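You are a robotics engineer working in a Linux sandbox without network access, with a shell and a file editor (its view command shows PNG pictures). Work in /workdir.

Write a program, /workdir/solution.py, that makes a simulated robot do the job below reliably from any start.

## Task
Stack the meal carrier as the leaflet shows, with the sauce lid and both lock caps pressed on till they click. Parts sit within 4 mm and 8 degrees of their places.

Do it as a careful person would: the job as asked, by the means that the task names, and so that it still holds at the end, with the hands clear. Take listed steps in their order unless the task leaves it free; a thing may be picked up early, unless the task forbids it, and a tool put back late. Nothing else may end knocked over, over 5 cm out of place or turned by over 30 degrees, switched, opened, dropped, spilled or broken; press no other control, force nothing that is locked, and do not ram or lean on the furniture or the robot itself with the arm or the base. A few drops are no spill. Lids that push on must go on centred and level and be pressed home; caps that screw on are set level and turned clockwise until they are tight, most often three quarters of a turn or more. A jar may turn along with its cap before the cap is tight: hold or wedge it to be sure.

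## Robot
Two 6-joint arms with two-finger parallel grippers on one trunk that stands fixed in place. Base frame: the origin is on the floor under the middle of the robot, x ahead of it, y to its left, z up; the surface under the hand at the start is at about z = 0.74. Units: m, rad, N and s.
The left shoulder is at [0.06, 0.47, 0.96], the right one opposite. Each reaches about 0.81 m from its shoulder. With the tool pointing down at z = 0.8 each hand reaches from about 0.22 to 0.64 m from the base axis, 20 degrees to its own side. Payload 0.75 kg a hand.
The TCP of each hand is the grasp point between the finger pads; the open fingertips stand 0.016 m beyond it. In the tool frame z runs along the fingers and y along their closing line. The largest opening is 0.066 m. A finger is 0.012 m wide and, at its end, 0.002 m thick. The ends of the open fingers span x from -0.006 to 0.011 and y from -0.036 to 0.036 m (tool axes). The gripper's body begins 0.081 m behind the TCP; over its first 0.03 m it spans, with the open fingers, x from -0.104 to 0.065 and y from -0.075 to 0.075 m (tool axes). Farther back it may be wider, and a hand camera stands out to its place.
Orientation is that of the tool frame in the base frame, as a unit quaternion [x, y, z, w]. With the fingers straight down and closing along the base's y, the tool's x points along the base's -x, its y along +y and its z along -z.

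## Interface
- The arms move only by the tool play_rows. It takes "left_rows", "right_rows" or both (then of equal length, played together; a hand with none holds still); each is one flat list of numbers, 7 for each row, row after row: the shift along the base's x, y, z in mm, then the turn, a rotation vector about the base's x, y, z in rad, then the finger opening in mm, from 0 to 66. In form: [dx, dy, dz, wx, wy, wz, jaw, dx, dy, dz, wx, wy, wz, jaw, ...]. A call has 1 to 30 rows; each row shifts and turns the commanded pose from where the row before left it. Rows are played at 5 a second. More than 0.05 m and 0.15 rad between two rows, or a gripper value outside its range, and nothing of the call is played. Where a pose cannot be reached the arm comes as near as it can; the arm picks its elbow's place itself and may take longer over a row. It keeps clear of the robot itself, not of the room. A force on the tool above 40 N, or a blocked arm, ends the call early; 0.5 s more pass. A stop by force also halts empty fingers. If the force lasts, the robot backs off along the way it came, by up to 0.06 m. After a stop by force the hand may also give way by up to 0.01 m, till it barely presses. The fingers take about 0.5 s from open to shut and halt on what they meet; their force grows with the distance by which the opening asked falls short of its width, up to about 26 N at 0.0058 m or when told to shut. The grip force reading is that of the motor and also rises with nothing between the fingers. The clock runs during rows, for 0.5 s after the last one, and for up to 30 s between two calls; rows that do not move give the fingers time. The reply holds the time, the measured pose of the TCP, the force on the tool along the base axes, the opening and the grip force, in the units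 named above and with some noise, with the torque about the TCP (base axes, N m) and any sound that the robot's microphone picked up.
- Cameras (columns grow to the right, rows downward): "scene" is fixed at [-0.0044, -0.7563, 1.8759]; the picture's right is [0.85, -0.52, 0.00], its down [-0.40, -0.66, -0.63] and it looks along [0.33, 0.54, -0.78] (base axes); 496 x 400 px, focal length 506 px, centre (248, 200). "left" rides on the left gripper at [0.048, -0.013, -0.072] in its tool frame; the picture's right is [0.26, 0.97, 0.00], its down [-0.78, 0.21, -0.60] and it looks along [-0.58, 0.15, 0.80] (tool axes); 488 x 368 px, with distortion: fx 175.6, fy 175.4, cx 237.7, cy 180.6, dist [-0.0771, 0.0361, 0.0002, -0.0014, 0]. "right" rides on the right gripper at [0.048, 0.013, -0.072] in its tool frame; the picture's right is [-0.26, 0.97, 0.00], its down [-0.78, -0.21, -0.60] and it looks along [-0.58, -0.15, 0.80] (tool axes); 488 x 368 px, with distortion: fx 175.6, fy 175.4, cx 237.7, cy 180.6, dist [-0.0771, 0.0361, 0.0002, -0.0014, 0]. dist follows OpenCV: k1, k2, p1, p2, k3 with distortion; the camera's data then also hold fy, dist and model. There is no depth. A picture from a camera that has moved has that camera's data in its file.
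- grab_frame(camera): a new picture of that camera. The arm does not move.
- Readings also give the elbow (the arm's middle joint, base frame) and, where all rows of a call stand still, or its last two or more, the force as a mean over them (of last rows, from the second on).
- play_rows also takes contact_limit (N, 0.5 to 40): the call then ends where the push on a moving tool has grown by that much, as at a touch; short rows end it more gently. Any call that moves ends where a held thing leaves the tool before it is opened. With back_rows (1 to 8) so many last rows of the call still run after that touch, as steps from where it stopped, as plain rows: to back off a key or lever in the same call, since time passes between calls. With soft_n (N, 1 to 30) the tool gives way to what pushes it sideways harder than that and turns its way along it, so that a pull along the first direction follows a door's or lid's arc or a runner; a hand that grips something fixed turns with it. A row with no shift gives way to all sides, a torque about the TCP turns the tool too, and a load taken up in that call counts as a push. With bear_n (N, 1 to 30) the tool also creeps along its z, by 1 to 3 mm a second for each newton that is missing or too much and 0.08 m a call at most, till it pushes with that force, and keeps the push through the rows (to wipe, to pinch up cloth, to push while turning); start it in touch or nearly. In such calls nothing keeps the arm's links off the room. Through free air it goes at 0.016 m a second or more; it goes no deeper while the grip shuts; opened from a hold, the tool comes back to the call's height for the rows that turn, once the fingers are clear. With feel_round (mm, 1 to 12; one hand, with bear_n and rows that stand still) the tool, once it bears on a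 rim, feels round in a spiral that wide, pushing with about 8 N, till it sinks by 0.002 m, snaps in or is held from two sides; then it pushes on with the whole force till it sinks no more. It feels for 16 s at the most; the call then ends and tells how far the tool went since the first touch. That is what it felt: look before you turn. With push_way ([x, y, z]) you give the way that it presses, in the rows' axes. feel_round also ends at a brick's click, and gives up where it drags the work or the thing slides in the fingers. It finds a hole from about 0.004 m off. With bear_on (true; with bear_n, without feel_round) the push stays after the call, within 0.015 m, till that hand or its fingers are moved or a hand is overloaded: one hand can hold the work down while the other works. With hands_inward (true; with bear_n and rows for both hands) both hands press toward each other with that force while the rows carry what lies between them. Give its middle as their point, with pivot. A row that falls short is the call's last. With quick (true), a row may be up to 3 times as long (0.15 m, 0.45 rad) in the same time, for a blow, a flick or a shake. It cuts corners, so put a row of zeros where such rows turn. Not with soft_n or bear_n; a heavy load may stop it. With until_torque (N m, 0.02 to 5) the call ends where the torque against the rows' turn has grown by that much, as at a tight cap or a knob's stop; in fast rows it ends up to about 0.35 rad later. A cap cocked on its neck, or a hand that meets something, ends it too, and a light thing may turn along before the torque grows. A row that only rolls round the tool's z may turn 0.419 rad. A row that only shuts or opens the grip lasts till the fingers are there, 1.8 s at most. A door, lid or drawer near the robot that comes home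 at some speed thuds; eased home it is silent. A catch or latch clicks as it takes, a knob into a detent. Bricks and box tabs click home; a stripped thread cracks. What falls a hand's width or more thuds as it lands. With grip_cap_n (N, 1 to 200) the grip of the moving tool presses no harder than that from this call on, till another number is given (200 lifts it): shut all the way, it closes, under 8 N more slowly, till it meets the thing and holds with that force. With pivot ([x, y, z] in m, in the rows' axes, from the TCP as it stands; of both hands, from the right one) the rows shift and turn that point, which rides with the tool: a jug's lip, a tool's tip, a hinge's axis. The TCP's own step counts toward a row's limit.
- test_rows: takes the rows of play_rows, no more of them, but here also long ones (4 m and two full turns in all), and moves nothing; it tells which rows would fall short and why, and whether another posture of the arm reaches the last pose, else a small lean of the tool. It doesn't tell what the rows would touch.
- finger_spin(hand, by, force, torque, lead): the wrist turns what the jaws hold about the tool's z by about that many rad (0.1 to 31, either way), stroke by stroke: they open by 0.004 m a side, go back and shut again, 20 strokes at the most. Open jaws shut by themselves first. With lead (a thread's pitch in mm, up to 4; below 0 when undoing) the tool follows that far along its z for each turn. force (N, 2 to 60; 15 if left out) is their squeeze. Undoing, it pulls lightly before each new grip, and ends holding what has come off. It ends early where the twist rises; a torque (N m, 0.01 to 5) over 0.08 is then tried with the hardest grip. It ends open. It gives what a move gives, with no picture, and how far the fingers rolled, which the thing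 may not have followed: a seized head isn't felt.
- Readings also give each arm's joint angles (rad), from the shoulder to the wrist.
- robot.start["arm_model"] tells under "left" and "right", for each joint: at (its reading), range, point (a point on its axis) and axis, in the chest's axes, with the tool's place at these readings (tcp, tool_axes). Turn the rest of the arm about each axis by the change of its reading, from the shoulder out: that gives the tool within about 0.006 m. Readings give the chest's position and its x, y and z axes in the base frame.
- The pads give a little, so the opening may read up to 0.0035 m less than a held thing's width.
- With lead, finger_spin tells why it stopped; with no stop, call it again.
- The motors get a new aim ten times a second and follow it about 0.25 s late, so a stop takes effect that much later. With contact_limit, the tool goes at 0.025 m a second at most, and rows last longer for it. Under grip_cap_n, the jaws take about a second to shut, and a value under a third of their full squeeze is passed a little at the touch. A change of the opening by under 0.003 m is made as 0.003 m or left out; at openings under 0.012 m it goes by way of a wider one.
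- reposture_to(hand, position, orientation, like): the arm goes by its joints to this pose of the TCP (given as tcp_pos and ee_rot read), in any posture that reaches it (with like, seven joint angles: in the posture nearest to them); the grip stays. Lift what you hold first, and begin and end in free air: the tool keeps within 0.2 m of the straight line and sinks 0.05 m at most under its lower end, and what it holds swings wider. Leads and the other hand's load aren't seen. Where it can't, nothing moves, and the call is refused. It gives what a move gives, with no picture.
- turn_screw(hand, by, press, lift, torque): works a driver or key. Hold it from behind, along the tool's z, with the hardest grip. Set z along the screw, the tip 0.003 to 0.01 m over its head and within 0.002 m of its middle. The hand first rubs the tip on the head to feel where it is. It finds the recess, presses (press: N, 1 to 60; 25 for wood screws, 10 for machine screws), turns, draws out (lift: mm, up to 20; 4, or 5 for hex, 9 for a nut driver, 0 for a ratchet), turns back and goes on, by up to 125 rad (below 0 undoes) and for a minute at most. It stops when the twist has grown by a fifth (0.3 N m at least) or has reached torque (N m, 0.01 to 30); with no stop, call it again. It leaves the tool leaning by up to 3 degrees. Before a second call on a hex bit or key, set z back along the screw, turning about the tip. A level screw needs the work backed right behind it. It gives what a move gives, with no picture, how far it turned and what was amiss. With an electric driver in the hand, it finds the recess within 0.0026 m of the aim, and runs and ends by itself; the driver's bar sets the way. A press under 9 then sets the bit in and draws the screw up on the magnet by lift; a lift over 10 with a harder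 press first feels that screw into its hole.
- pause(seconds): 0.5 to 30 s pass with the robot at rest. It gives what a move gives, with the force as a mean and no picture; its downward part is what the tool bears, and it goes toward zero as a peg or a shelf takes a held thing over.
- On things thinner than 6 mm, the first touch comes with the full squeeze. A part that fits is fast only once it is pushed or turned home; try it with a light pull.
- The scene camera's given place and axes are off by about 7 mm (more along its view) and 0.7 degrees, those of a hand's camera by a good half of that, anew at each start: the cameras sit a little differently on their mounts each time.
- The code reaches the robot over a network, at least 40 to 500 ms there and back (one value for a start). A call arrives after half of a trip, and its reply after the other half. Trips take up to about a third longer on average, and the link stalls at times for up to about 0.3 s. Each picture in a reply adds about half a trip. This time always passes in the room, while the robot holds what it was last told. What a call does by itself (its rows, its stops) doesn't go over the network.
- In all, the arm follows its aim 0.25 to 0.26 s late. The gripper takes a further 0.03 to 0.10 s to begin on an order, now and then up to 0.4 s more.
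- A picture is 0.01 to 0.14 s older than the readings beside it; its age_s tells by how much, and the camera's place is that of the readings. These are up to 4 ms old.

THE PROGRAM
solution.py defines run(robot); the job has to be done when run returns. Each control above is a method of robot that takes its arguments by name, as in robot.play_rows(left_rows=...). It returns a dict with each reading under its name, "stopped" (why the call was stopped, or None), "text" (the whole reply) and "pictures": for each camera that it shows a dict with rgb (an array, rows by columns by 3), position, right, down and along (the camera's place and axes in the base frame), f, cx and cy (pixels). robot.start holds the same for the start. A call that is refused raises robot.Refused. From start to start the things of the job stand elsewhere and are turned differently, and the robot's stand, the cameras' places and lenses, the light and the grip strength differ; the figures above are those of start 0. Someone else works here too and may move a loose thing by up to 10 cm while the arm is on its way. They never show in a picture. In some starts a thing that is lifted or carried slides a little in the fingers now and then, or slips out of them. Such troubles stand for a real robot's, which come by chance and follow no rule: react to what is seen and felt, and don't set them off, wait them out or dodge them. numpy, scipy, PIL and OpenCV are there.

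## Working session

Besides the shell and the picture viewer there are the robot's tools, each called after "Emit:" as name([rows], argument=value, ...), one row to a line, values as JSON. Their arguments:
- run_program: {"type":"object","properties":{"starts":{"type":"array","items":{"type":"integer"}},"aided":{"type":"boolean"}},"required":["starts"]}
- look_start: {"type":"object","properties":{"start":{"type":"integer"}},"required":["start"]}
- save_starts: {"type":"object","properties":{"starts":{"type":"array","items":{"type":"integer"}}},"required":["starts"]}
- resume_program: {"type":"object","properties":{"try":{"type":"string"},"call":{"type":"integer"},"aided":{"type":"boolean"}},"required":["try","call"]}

Start 0 reads:
clock: 0.0
left_tcp_pos: [0.3855, 0.1578, 0.9658]
left_ee_rot: [0.002, 1.0, 0.006, -0.006]
left_contact_force: [0.0, 0.2, 0.7]
left_torque: [0.01, -0.03, -0.02]
left_grip_width: 0.066
left_grasp_force: 0.1
left_joint angles: [0.764, 0.353, 0.0, 1.403, 0.0, 1.401, 0.759]
left_elbow: [0.175, 0.36, 1.221]
right_tcp_pos: [0.2655, -0.1128, 1.0757]
right_ee_rot: [-0.002, 1.0, -0.007, -0.004]
right_contact_force: [-0.5, 0.2, 0.0]
right_torque: [0.0, -0.01, -0.03]
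right_grip_width: 0.066
right_grasp_force: 0.0
right_joint angles: [1.049, 0.197, 0.0, 1.264, 0.0, 1.696, 1.044]
right_elbow: [0.1181, -0.3682, 1.243]
chest position: [0.0002, -0.0001, 0.9597]
chest axes: [[1.0, 0.0, 0.0], [0.0, 1.0, 0.0], [0.0, 0.0, 1.0]]
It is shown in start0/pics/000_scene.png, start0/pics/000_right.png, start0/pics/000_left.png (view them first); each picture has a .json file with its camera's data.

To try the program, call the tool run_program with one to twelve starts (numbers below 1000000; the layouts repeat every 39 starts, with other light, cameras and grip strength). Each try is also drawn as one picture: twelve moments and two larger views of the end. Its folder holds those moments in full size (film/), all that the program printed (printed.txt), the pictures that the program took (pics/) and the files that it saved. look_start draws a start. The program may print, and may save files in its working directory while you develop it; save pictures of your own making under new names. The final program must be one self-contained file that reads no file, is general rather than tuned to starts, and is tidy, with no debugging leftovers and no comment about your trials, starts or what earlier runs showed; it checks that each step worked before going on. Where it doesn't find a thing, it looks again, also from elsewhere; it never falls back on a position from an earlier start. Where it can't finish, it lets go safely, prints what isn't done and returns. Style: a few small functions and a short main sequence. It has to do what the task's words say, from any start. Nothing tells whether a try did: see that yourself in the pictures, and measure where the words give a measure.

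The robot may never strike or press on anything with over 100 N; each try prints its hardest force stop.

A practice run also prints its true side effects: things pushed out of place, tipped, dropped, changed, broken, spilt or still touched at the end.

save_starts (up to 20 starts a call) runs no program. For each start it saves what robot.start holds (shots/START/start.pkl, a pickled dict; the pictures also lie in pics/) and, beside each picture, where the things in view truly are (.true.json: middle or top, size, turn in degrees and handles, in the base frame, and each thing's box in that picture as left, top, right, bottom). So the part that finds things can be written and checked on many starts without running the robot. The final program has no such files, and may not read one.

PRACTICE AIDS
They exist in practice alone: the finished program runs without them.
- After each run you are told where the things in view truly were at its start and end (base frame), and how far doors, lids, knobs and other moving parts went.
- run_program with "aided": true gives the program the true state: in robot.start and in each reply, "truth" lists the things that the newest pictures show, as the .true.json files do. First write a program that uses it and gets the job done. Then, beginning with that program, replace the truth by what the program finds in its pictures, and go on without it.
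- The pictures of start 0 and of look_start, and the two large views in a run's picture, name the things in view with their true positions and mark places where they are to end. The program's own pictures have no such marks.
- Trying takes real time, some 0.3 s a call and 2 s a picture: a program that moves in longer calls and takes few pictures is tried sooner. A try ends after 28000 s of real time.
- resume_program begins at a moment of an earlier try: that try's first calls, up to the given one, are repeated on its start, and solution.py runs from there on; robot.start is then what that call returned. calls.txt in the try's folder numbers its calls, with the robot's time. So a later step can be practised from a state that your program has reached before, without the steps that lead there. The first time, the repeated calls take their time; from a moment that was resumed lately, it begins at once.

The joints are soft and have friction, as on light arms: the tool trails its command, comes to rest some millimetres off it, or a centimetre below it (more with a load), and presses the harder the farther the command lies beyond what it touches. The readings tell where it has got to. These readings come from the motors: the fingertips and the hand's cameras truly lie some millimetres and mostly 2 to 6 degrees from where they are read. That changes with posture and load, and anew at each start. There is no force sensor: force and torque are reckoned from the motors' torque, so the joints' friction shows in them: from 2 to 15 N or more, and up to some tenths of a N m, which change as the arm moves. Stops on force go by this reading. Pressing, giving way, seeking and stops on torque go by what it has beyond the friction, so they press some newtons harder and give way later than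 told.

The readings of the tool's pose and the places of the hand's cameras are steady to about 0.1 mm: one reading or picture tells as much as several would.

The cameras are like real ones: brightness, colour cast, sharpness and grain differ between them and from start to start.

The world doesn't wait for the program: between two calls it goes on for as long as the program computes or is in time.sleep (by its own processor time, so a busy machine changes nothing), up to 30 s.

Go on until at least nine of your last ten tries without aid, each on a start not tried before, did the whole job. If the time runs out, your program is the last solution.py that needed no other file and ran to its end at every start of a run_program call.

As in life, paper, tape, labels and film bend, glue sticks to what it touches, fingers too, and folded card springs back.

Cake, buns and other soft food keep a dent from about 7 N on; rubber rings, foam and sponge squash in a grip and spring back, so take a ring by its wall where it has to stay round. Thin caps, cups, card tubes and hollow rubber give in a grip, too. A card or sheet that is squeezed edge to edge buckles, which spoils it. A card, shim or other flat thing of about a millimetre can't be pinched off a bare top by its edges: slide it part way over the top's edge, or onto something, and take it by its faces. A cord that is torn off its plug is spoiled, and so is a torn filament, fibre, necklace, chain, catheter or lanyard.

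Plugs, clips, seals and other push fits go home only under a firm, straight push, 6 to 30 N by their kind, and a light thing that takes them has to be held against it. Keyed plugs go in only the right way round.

```bash
cd /workdir; ls -laR . | head -50; cat start0/pics/*.json; nproc; python3 -c "import numpy, scipy, cv2, PIL, sys; print(sys.version, numpy.__version__, scipy.__version__, cv2.__version__)"
```

```text
.:
total 16
drwxr-xr-x  4 agent agent 4096 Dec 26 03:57 .
drwxr-xr-x 22 root  root  4096 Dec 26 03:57 ..
drwxr-xr-x  2 agent agent 4096 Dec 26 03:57 pics
drwxr-xr-x  3 agent agent 4096 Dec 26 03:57 start0

./pics:
total 8
drwxr-xr-x 2 agent agent 4096 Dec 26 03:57 .
drwxr-xr-x 4 agent agent 4096 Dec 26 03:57 ..

./start0:
total 12
drwxr-xr-x 3 agent agent 4096 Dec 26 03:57 .
drwxr-xr-x 4 agent agent 4096 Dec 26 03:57 ..
drwxr-xr-x 2 agent agent 4096 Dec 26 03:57 pics

./start0/pics:
total 888
drwxr-xr-x 2 agent agent   4096 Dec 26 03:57 .
drwxr-xr-x 3 agent agent   4096 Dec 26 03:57 ..
-rw-r--r-- 1 agent agent    277 Jan  1  1970 000_left.json
-rw-r--r-- 1 agent agent 263884 Jan  1  1970 000_left.png
-rw-r--r-- 1 agent agent    278 Jan  1  1970 000_right.json
-rw-r--r-- 1 agent agent 262538 Jan  1  1970 000_right.png
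-rw-r--r-- 1 agent agent    200 Jan  1  1970 000_scene.json
-rw-r--r-- 1 agent agent 355578 Jan  1  1970 000_scene.png
{"position": [0.3392, 0.1435, 1.0386], "right": [-0.2537, 0.9672, 0.0142], "down": [0.7836, 0.1969, 0.5892], "along": [0.5671, 0.1606, -0.8078], "f": 175.6, "cx": 237.7, "cy": 180.6, "fy": 175.4, "dist": [-0.0771, 0.0361, 0.0002, -0.0014, 0], "model": "radial", "age_s": 0.028}{"position": [0.2179, -0.0992, 1.1479], "right": [0.2515, 0.9677, -0.0159], "down": [0.7816, -0.1934, 0.593], "along": [0.5709, -0.1616, -0.805], "f": 175.6, "cx": 237.7, "cy": 180.6, "fy": 175.4, "dist": [-0.0771, 0.0361, 0.0002, -0.0014, 0], "model": "radial", "age_s": 0.025}{"position": [-0.0044, -0.7563, 1.8759], "right": [0.8532, -0.5216, 0.0], "down": [-0.4043, -0.6613, -0.6318], "along": [0.3296, 0.5391, -0.7751], "f": 505.7, "cx": 248.0, "cy": 200.0, "age_s": 0.073}2
3.13.15 (main, Aug  5 2026, 12:25:43) [GCC 15.3.0] 2.3.5 1.16.1 4.12.0
```

View /workdir/start0/pics/000_scene.png

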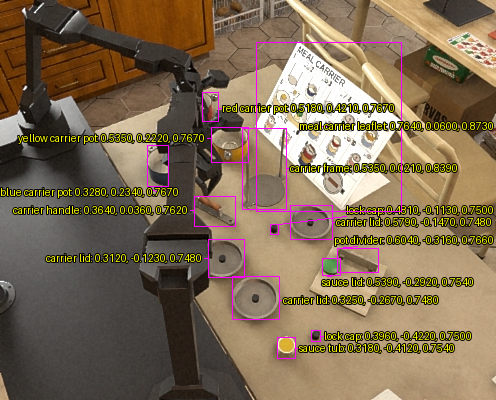

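View /workdir/start0/pics/000_right.png

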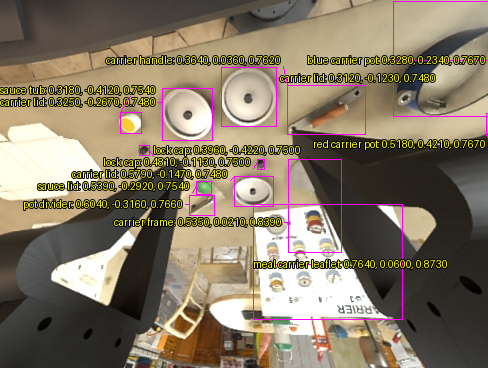

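View /workdir/start0/pics/000_left.png

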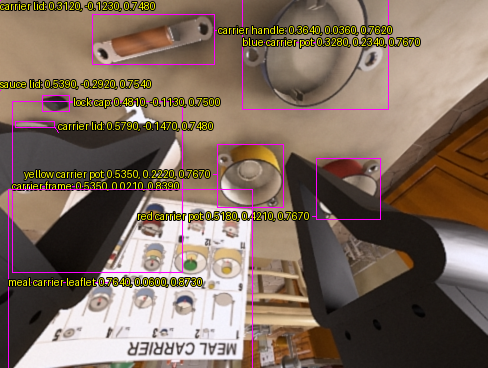

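Emit:
save_starts(starts=[0,1,2,3,4,5,6,7,8,9,10,11,12,13,14,15,16,17,18,19])

```text
shots/0: start.pkl, pics/000_scene.true.json, pics/000_right.true.json, pics/000_left.true.json
shots/1: start.pkl, pics/000_scene.true.json, pics/000_right.true.json, pics/000_left.true.json
shots/2: start.pkl, pics/000_scene.true.json, pics/000_right.true.json, pics/000_left.true.json
shots/3: start.pkl, pics/000_scene.true.json, pics/000_right.true.json, pics/000_left.true.json
shots/4: start.pkl, pics/000_scene.true.json, pics/000_right.true.json, pics/000_left.true.json
shots/5: start.pkl, pics/000_scene.true.json, pics/000_right.true.json, pics/000_left.true.json
shots/6: start.pkl, pics/000_scene.true.json, pics/000_right.true.json, pics/000_left.true.json
shots/7: start.pkl, pics/000_scene.true.json, pics/000_right.true.json, pics/000_left.true.json
shots/8: start.pkl, pics/000_scene.true.json, pics/000_right.true.json, pics/000_left.true.json
shots/9: start.pkl, pics/000_scene.true.json, pics/000_right.true.json, pics/000_left.true.json
shots/10: start.pkl, pics/000_scene.true.json, pics/000_right.true.json, pics/000_left.true.json
shots/11: start.pkl, pics/000_scene.true.json, pics/000_right.true.json, pics/000_left.true.json
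shots/12: start.pkl, pics/000_scene.true.json, pics/000_right.true.json, pics/000_left.true.json
shots/13: start.pkl, pics/000_scene.true.json, pics/000_right.true.json, pics/000_left.true.json
shots/14: start.pkl, pics/000_scene.true.json, pics/000_right.true.json, pics/000_left.true.json
shots/15: start.pkl, pics/000_scene.true.json, pics/000_right.true.json, pics/000_left.true.json
shots/16: start.pkl, pics/000_scene.true.json, pics/000_right.true.json, pics/000_left.true.json
shots/17: start.pkl, pics/000_scene.true.json, pics/000_right.true.json, pics/000_left.true.json
shots/18: start.pkl, pics/000_scene.true.json, pics/000_right.true.json, pics/000_left.true.json
shots/19: start.pkl, pics/000_scene.true.json, pics/000_right.true.json, pics/000_left.true.json
```

Emit:
look_start(start=1)

```text
clock: 0.0
left_tcp_pos: [0.3241, 0.1402, 1.0355]
left_ee_rot: [0.002, 1.0, 0.006, -0.005]
left_contact_force: [1.0, -0.5, 0.4]
left_torque: [0.0, -0.02, -0.01]
left_grip_width: 0.0661
left_grasp_force: 0.1
left_joint angles: [0.895, 0.229, 0.0, 1.354, 0.0, 1.576, 0.892]
left_elbow: [0.1388, 0.372, 1.239]
right_tcp_pos: [0.3172, -0.7273, 1.0791]
right_ee_rot: [0.002, 1.0, 0.009, -0.01]
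right_contact_force: [0.4, -0.6, -0.1]
right_torque: [0.01, 0.0, -0.01]
right_grip_width: 0.0661
right_grasp_force: 0.2
right_joint angles: [-0.784, 0.037, 0.0, 1.464, -0.003, 1.67, -0.782]
right_elbow: [0.11, -0.5201, 1.2581]
chest position: [0.0001, 0.0003, 0.9598]
chest axes: [[1.0, -0.0002, 0.0], [0.0002, 1.0, 0.0], [0.0, 0.0, 1.0]]
pictures: runs/002_start1/pics/000_scene.png, runs/002_start1/pics/000_right.png, runs/002_start1/pics/000_left.png
```

```bash
cd /workdir; ls -R shots/0; cat shots/0/pics/000_scene.true.json; python3 -c "
import pickle
d=pickle.load(open('shots/0/start.pkl','rb'))
for k,v in d.items():
    if k!='pictures': print(k, repr(v))
for k,v in d['pictures'].items():
    print(k, {a:(b if a!='rgb' else b.shape) for a,b in v.items()})
"
```

```text
shots/0:
pics
start.pkl

shots/0/pics:
000_left.json
000_left.png
000_left.true.json
000_right.json
000_right.png
000_right.true.json
000_scene.json
000_scene.png
000_scene.true.json
{"time_s": 0.0, "things": [{"name": "carrier frame", "centre": [0.535, 0.021, 0.839], "size": [0.166, 0.122, 0.198], "yaw": 15.0, "tilt": 0, "foot_top_z": [0.74, 0.938], "box": [242, 128, 286, 209]}, {"name": "blue carrier pot", "centre": [0.328, 0.234, 0.767], "size": [0.167, 0.115, 0.055], "yaw": -77.0, "tilt": 0, "foot_top_z": [0.74, 0.795], "box": [147, 145, 168, 186]}, {"name": "yellow carrier pot", "centre": [0.535, 0.222, 0.767], "size": [0.167, 0.115, 0.055], "yaw": -124.0, "tilt": 0, "foot_top_z": [0.74, 0.795], "box": [211, 127, 248, 162]}, {"name": "red carrier pot", "centre": [0.518, 0.421, 0.767], "size": [0.167, 0.115, 0.055], "yaw": 176.0, "tilt": 0, "foot_top_z": [0.74, 0.795], "box": [202, 92, 218, 121]}, {"name": "carrier lid", "centre": [0.312, -0.123, 0.748], "size": [0.117, 0.117, 0.016], "yaw": -87.0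, "tilt": 0, "foot_top_z": [0.74, 0.756], "box": [208, 239, 244, 277]}, {"name": "carrier lid", "centre": [0.579, -0.147, 0.748], "size": [0.117, 0.117, 0.016], "yaw": 0.0, "tilt": 0, "foot_top_z": [0.74, 0.756], "box": [290, 205, 332, 239]}, {"name": "carrier lid", "centre": [0.325, -0.267, 0.748], "size": [0.117, 0.117, 0.016], "yaw": 4.0, "tilt": 0, "foot_top_z": [0.74, 0.756], "box": [232, 276, 279, 319]}, {"name": "pot divider", "centre": [0.604, -0.316, 0.766], "size": [0.107, 0.003, 0.034], "yaw": -60.0, "tilt": 0, "foot_top_z": [0.749, 0.783], "box": [337, 248, 378, 272]}, {"name": "sauce tub", "centre": [0.318, -0.412, 0.754], "size": [0.04, 0.04, 0.028], "yaw": 57.0, "tilt": 0, "foot_top_z": [0.74, 0.768], "box": [277, 337, 295, 358]}, {"name": "carrier handle", "centre": [0.364, 0.036, 0.762], "size": [0.166, 0.024, 0.044], "yaw": -65.0, "tilt": 0, "foot_top_z": [0.74, 0.784], "box": [194, 196, 235, 226]}, {"name": "sauce lid", "centre": [0.539, -0.292, 0.754], "size": [0.047, 0.047, 0.01], "yaw": 122.0, "tilt": 0, "foot_top_z": [0.749, 0.759], "box": [322, 258, 340, 275]}, {"name": "lock cap", "centre": [0.481, -0.113, 0.75], "size": [0.02, 0.02, 0.021], "yaw": -116.0, "tilt": 0, "foot_top_z": [0.74, 0.761], "box": [270, 224, 278, 234]}, {"name": "lock cap", "centre": [0.396, -0.422, 0.75], "size": [0.02, 0.02, 0.021], "yaw": 42.0, "tilt": 0, "foot_top_z": [0.74, 0.761], "box": [311, 330, 320, 341]}, {"name": "meal carrier leaflet", "centre": [0.764, 0.06, 0.873], "size": [0.42, 0.193, 0.265], "yaw": -87.0, "tilt": 0, "foot_top_z": [0.74, 1.005], "box": [256, 42, 401, 211]}]}stopped None
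text 'clock: 0.0\nleft_tcp_pos: [0.3855, 0.1578, 0.9658]\nleft_ee_rot: [0.002, 1.0, 0.006, -0.006]\nleft_contact_force: [0.0, 0.2, 0.7]\nleft_torque: [0.01, -0.03, -0.02]\nleft_grip_width: 0.066\nleft_grasp_force: 0.1\nleft_joint angles: [0.764, 0.353, 0.0, 1.403, 0.0, 1.401, 0.759]\nleft_elbow: [0.175, 0.36, 1.221]\nright_tcp_pos: [0.2655, -0.1128, 1.0757]\nright_ee_rot: [-0.002, 1.0, -0.007, -0.004]\nright_contact_force: [-0.5, 0.2, 0.0]\nright_torque: [0.0, -0.01, -0.03]\nright_grip_width: 0.066\nright_grasp_force: 0.0\nright_joint angles: [1.049, 0.197, 0.0, 1.264, 0.0, 1.696, 1.044]\nright_elbow: [0.1181, -0.3682, 1.243]\nchest position: [0.0002, -0.0001, 0.9597]\nchest axes: [[1.0, 0.0, 0.0], [0.0, 1.0, 0.0], [0.0, 0.0, 1.0]]'
clock 0.0
left_tcp_pos [0.3855, 0.1578, 0.9658]
left_ee_rot [0.002, 1.0, 0.006, -0.006]
left_contact_force [0.0, 0.2, 0.7]
left_torque [0.01, -0.03, -0.02]
left_grip_width 0.066
left_grasp_force 0.1
left_joint angles [0.764, 0.353, 0.0, 1.403, 0.0, 1.401, 0.759]
left_elbow [0.175, 0.36, 1.221]
right_tcp_pos [0.2655, -0.1128, 1.0757]
right_ee_rot [-0.002, 1.0, -0.007, -0.004]
right_contact_force [-0.5, 0.2, 0.0]
right_torque [0.0, -0.01, -0.03]
right_grip_width 0.066
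right_grasp_force 0.0
right_joint angles [1.049, 0.197, 0.0, 1.264, 0.0, 1.696, 1.044]
right_elbow [0.1181, -0.3682, 1.243]
chest position [0.0002, -0.0001, 0.9597]
chest axes [[1.0, 0.0, 0.0], [0.0, 1.0, 0.0], [0.0, 0.0, 1.0]]
arm_model {'left': {'at': [0.76411, 0.35343, 0.0, 1.40377, 0.00052, 1.4022, 0.75957], 'range': [[-3.05433, 3.05433], [-1.81514, 1.22173], [0.0, 0.0], [0.03491, 3.10669], [-3.05433, 3.05433], [-1.8326, 2.19911], [-3.05433, 3.05433]], 'point': [[0.06, 0.47, -0.048], [0.06, 0.47, 0.0], [0.06, 0.47, 0.0], [0.1753, 0.3595, 0.2609], [0.3172, 0.2236, 0.2238], [0.3882, 0.1556, 0.2053], [0.3868, 0.1568, 0.1006]], 'axis': [[0.0, 0.0, -1.0], [0.6918, 0.7221, 0.0], [0.0, 0.0, 0.0], [0.6918, 0.7221, 0.0], [-0.7096, 0.6799, 0.1852], [0.6918, 0.7221, -0.0005], [0.0131, -0.0119, 0.9998]], 'slides': [False, False, False, False, False, False, False], 'tcp': [0.3856, 0.1579, 0.0056], 'tool_axes': [[-0.9999, 0.0035, 0.0123], [0.0036, 0.9999, 0.0119], [-0.0123, 0.0119, -0.9999]]}, 'right': {'at': [1.04859, 0.19722, 0.0, 1.26414, 0.0007, 1.69663, 1.04458], 'range': [[-3.05433, 3.05433], [-1.81514, 1.22173], [0.0, 0.0], [0.03491, 3.10669], [-3.05433, 3.05433], [-1.8326, 2.19911], [-3.05433, 3.05433]], 'point': [[0.06, -0.47, -0.0481], [0.06, -0.47, 0.0], [0.06, -0.47, 0.0], [0.1185, -0.3684, 0.2825], [0.2176, -0.1961, 0.3043], [0.2672, -0.11, 0.3153], [0.2663, -0.1114, 0.2105]], 'axis': [[0.0, 0.0, 1.0], [-0.8667, 0.4989, 0.0], [0.0, 0.0, 0.0], [-0.8667, 0.4989, 0.0], [0.4959, 0.8615, 0.1092], [-0.8667, 0.4988, 0.0007], [-0.0088, -0.0138, -0.9999]], 'slides': [False, False, False, False, False, False, False], 'tcp': [0.2655, -0.1127, 0.1156], 'tool_axes': [[-1.0, -0.0032, 0.008], [-0.0033, 0.9999, -0.0138], [-0.008, -0.0138, -0.9999]]}}
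scene {'position': array([-0.0044, -0.7563,  1.8759]), 'right': array([ 0.8532, -0.5216,  0.    ]), 'down': array([-0.4043, -0.6613, -0.6318]), 'along': array([ 0.3296,  0.5391, -0.7751]), 'f': 505.7, 'cx': 248.0, 'cy': 200.0, 'age_s': 0.073, 'rgb': (400, 496, 3)}
right {'position': array([ 0.2179, -0.0992,  1.1479]), 'right': array([ 0.2515,  0.9677, -0.0159]), 'down': array([ 0.7816, -0.1934,  0.593 ]), 'along': array([ 0.5709, -0.1616, -0.805 ]), 'f': 175.6, 'cx': 237.7, 'cy': 180.6, 'fy': 175.4, 'dist': array([-0.0771,  0.0361,  0.0002, -0.0014,  0.    ]), 'model': 'radial', 'age_s': 0.025, 'rgb': (368, 488, 3)}
left {'position': array([0.3392, 0.1435, 1.0386]), 'right': array([-0.2537,  0.9672,  0.0142]), 'down': array([0.7836, 0.1969, 0.5892]), 'along': array([ 0.5671,  0.1606, -0.8078]), 'f': 175.6, 'cx': 237.7, 'cy': 180.6, 'fy': 175.4, 'dist': array([-0.0771,  0.0361,  0.0002, -0.0014,  0.    ]), 'model': 'radial', 'age_s': 0.028, 'rgb': (368, 488, 3)}
```

View /workdir/runs/002_start1/pics/000_scene.png

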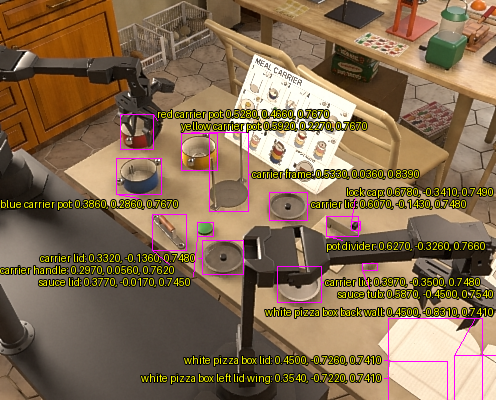

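```bash
cd /workdir; mkdir -p v; cat > view.py <<'E'
import sys
from PIL import Image
def up(src, dst, k=2, box=None, rot=0):
    im=Image.open(src).convert('RGB')
    if box: im=im.crop(box)
    if rot: im=im.rotate(rot,expand=True)
    im.resize((int(im.width*k),int(im.height*k)),Image.LANCZOS).save(dst)
def sheet(srcs,dst,cols=3,k=1,box=None):
    from PIL import ImageDraw
    ims=[Image.open(s).convert('RGB') for s in srcs]
    if box: ims=[i.crop(box) for i in ims]
    ims=[i.resize((int(i.width*k),int(i.height*k)),Image.LANCZOS) for i in ims]
    w=max(i.width for i in ims);h=max(i.height for i in ims)
    o=Image.new('RGB',(w*cols,h*((len(ims)+cols-1)//cols)))
    for n,i in enumerate(ims):
        ImageDraw.Draw(i).text((2,2),'/'.join(srcs[n].split('/')[-3:]),fill=(255,255,0))
        o.paste(i,(w*(n%cols),h*(n//cols)))
    o.save(dst)
E
python3 -c "
from view import *
up('shots/0/pics/000_scene.png','v/a.png',3)
sheet([f'shots/{i}/pics/000_scene.png' for i in range(2,14)],'v/b.png',4)
"
```

```text
(no output)
```

View /workdir/v/a.png

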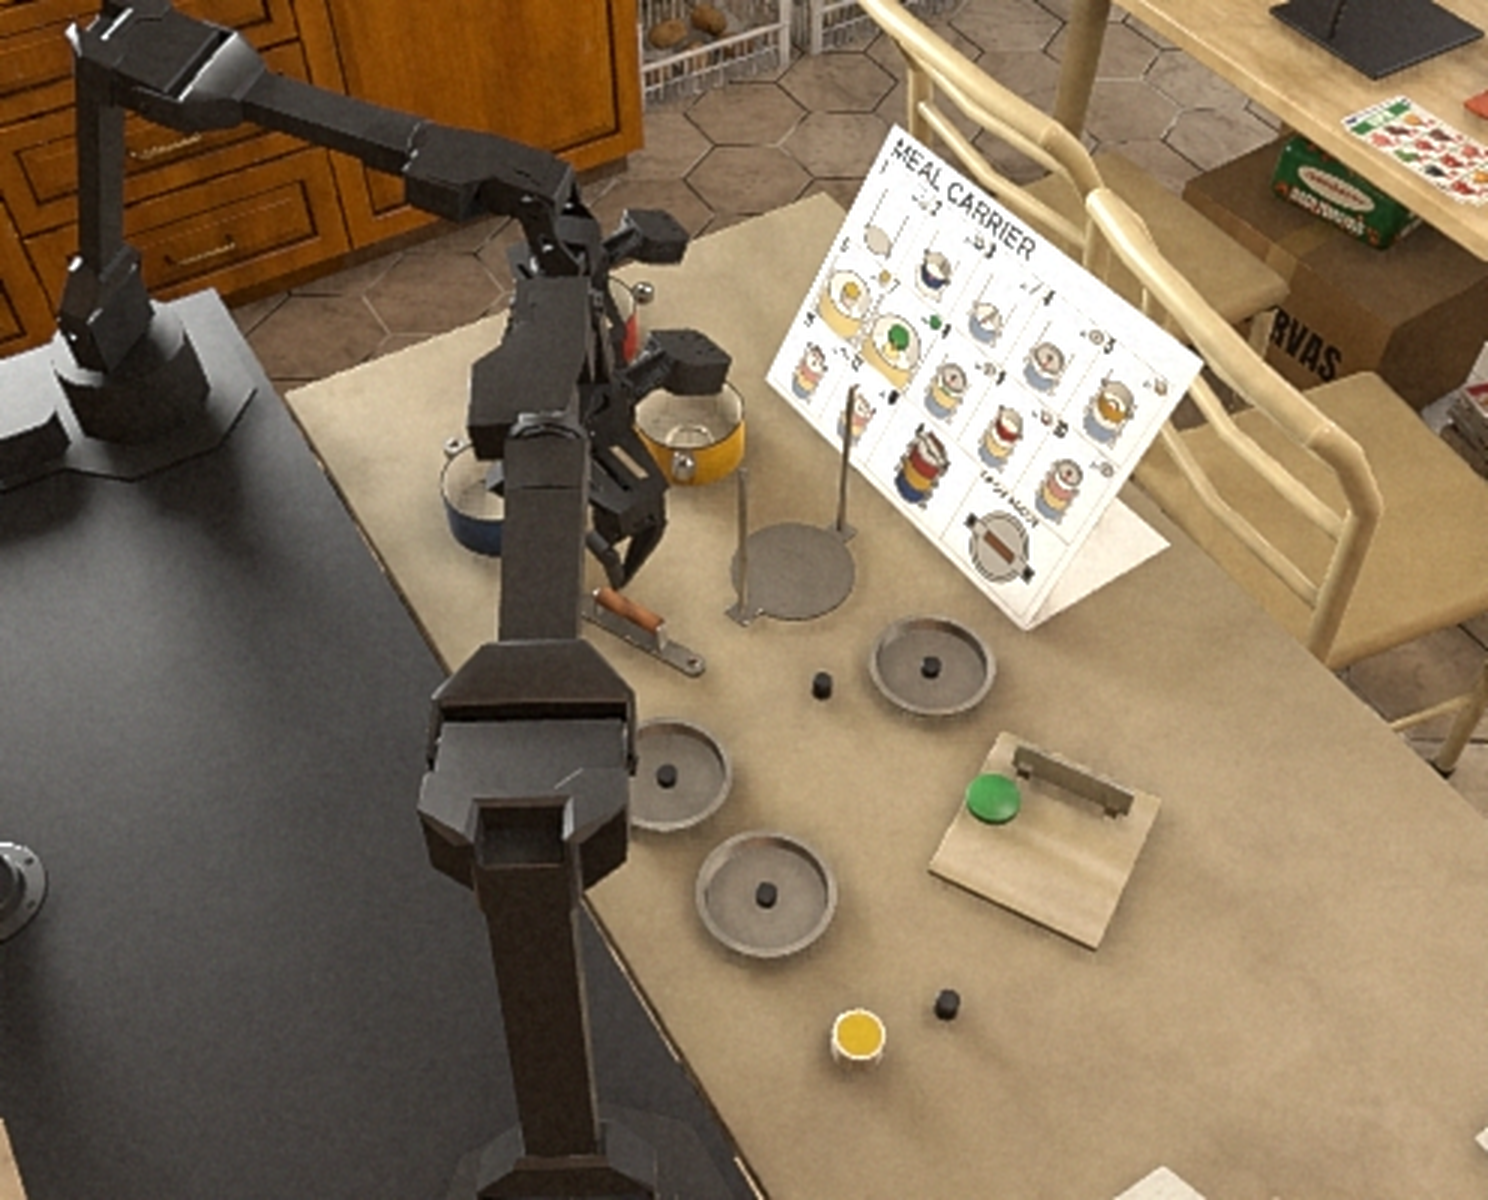

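View /workdir/v/b.png

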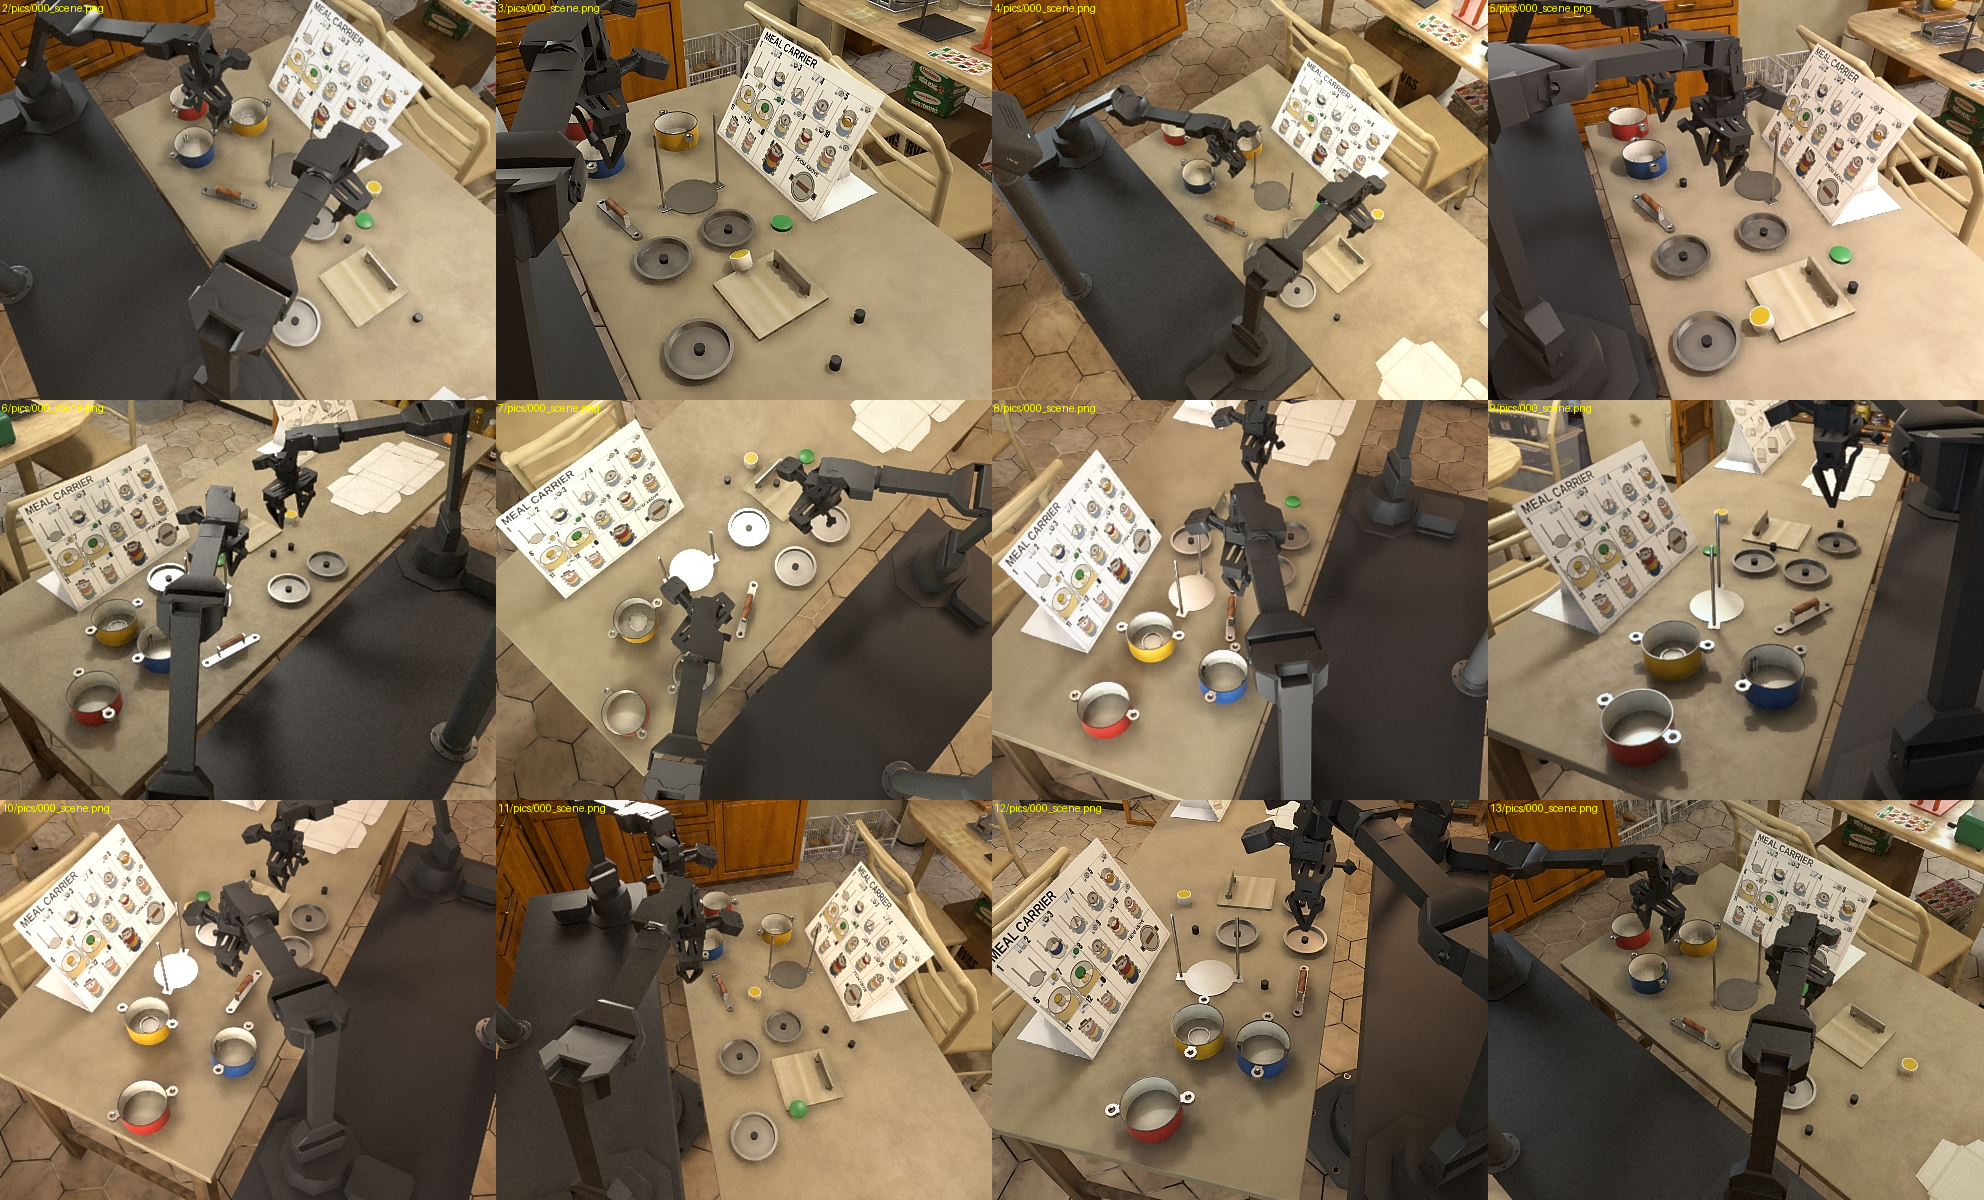

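Emit:
save_starts(starts=[20,21,22,23,24,25,26,27,28,29,30,31,32,33,34,35,36,37,38,39])

```text
shots/20: start.pkl, pics/000_scene.true.json, pics/000_right.true.json, pics/000_left.true.json
shots/21: start.pkl, pics/000_scene.true.json, pics/000_right.true.json, pics/000_left.true.json
shots/22: start.pkl, pics/000_scene.true.json, pics/000_right.true.json, pics/000_left.true.json
shots/23: start.pkl, pics/000_scene.true.json, pics/000_right.true.json, pics/000_left.true.json
shots/24: start.pkl, pics/000_scene.true.json, pics/000_right.true.json, pics/000_left.true.json
shots/25: start.pkl, pics/000_scene.true.json, pics/000_right.true.json, pics/000_left.true.json
shots/26: start.pkl, pics/000_scene.true.json, pics/000_right.true.json, pics/000_left.true.json
shots/27: start.pkl, pics/000_scene.true.json, pics/000_right.true.json, pics/000_left.true.json
shots/28: start.pkl, pics/000_scene.true.json, pics/000_right.true.json, pics/000_left.true.json
shots/29: start.pkl, pics/000_scene.true.json, pics/000_right.true.json, pics/000_left.true.json
shots/30: start.pkl, pics/000_scene.true.json, pics/000_right.true.json, pics/000_left.true.json
shots/31: start.pkl, pics/000_scene.true.json, pics/000_right.true.json, pics/000_left.true.json
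shots/32: start.pkl, pics/000_scene.true.json, pics/000_right.true.json, pics/000_left.true.json
shots/33: start.pkl, pics/000_scene.true.json, pics/000_right.true.json, pics/000_left.true.json
shots/34: start.pkl, pics/000_scene.true.json, pics/000_right.true.json, pics/000_left.true.json
shots/35: start.pkl, pics/000_scene.true.json, pics/000_right.true.json, pics/000_left.true.json
shots/36: start.pkl, pics/000_scene.true.json, pics/000_right.true.json, pics/000_left.true.json
shots/37: start.pkl, pics/000_scene.true.json, pics/000_right.true.json, pics/000_left.true.json
shots/38: start.pkl, pics/000_scene.true.json, pics/000_right.true.json, pics/000_left.true.json
shots/39: start.pkl, pics/000_scene.true.json, pics/000_right.true.json, pics/000_left.true.json
```

```bash
cd /workdir; cat > tab.py <<'E'
import json,glob,pickle,collections,numpy as np
allt=collections.defaultdict(list)
for i in range(40):
    T={}
    for c in ('scene','left','right'):
        try: t=json.load(open(f'shots/{i}/pics/000_{c}.true.json'))['things']
        except Exception as e: continue
        for x in t: T[(x['name'],tuple(x['centre']))]=x
    d=pickle.load(open(f'shots/{i}/start.pkl','rb'))
    s=d['pictures']['scene']
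    print(i,'cam',s['position'],s['f'],s['rgb'].shape,'L',d['left_tcp_pos'],'R',d['right_tcp_pos'], 'sh',d['arm_model']['left']['point'][1],d['chest position'], d['pictures']['left']['f'], len(T))
    for k,x in T.items(): allt[x['name']].append(x['centre']+[x['yaw'],x['tilt']]+x['size']+x['foot_top_z'])
np.set_printoptions(linewidth=200,suppress=True,precision=3)
for k,v in allt.items():
    v=np.array(v); print(k,len(v),'\n  min',v.min(0),'\n  max',v.max(0))
E
python3 tab.py
```

```text
0 cam [-0.0044 -0.7563  1.8759] 505.7 (400, 496, 3) L [0.3855, 0.1578, 0.9658] R [0.2655, -0.1128, 1.0757] sh [0.06, 0.47, 0.0] [0.0002, -0.0001, 0.9597] 175.6 14
1 cam [-0.3466 -0.8513  1.9256] 549.5 (400, 496, 3) L [0.3241, 0.1402, 1.0355] R [0.3172, -0.7273, 1.0791] sh [0.06, 0.47, 0.0] [0.0001, 0.0003, 0.9598] 175.6 16Traceback (most recent call last):
  File "/workdir/tab.py", line 12, in <module>
    for k,x in T.items(): allt[x['name']].append(x['centre']+[x['yaw'],x['tilt']]+x['size']+x['foot_top_z'])
                                                              ~^^^^^^^
KeyError: 'yaw'
```

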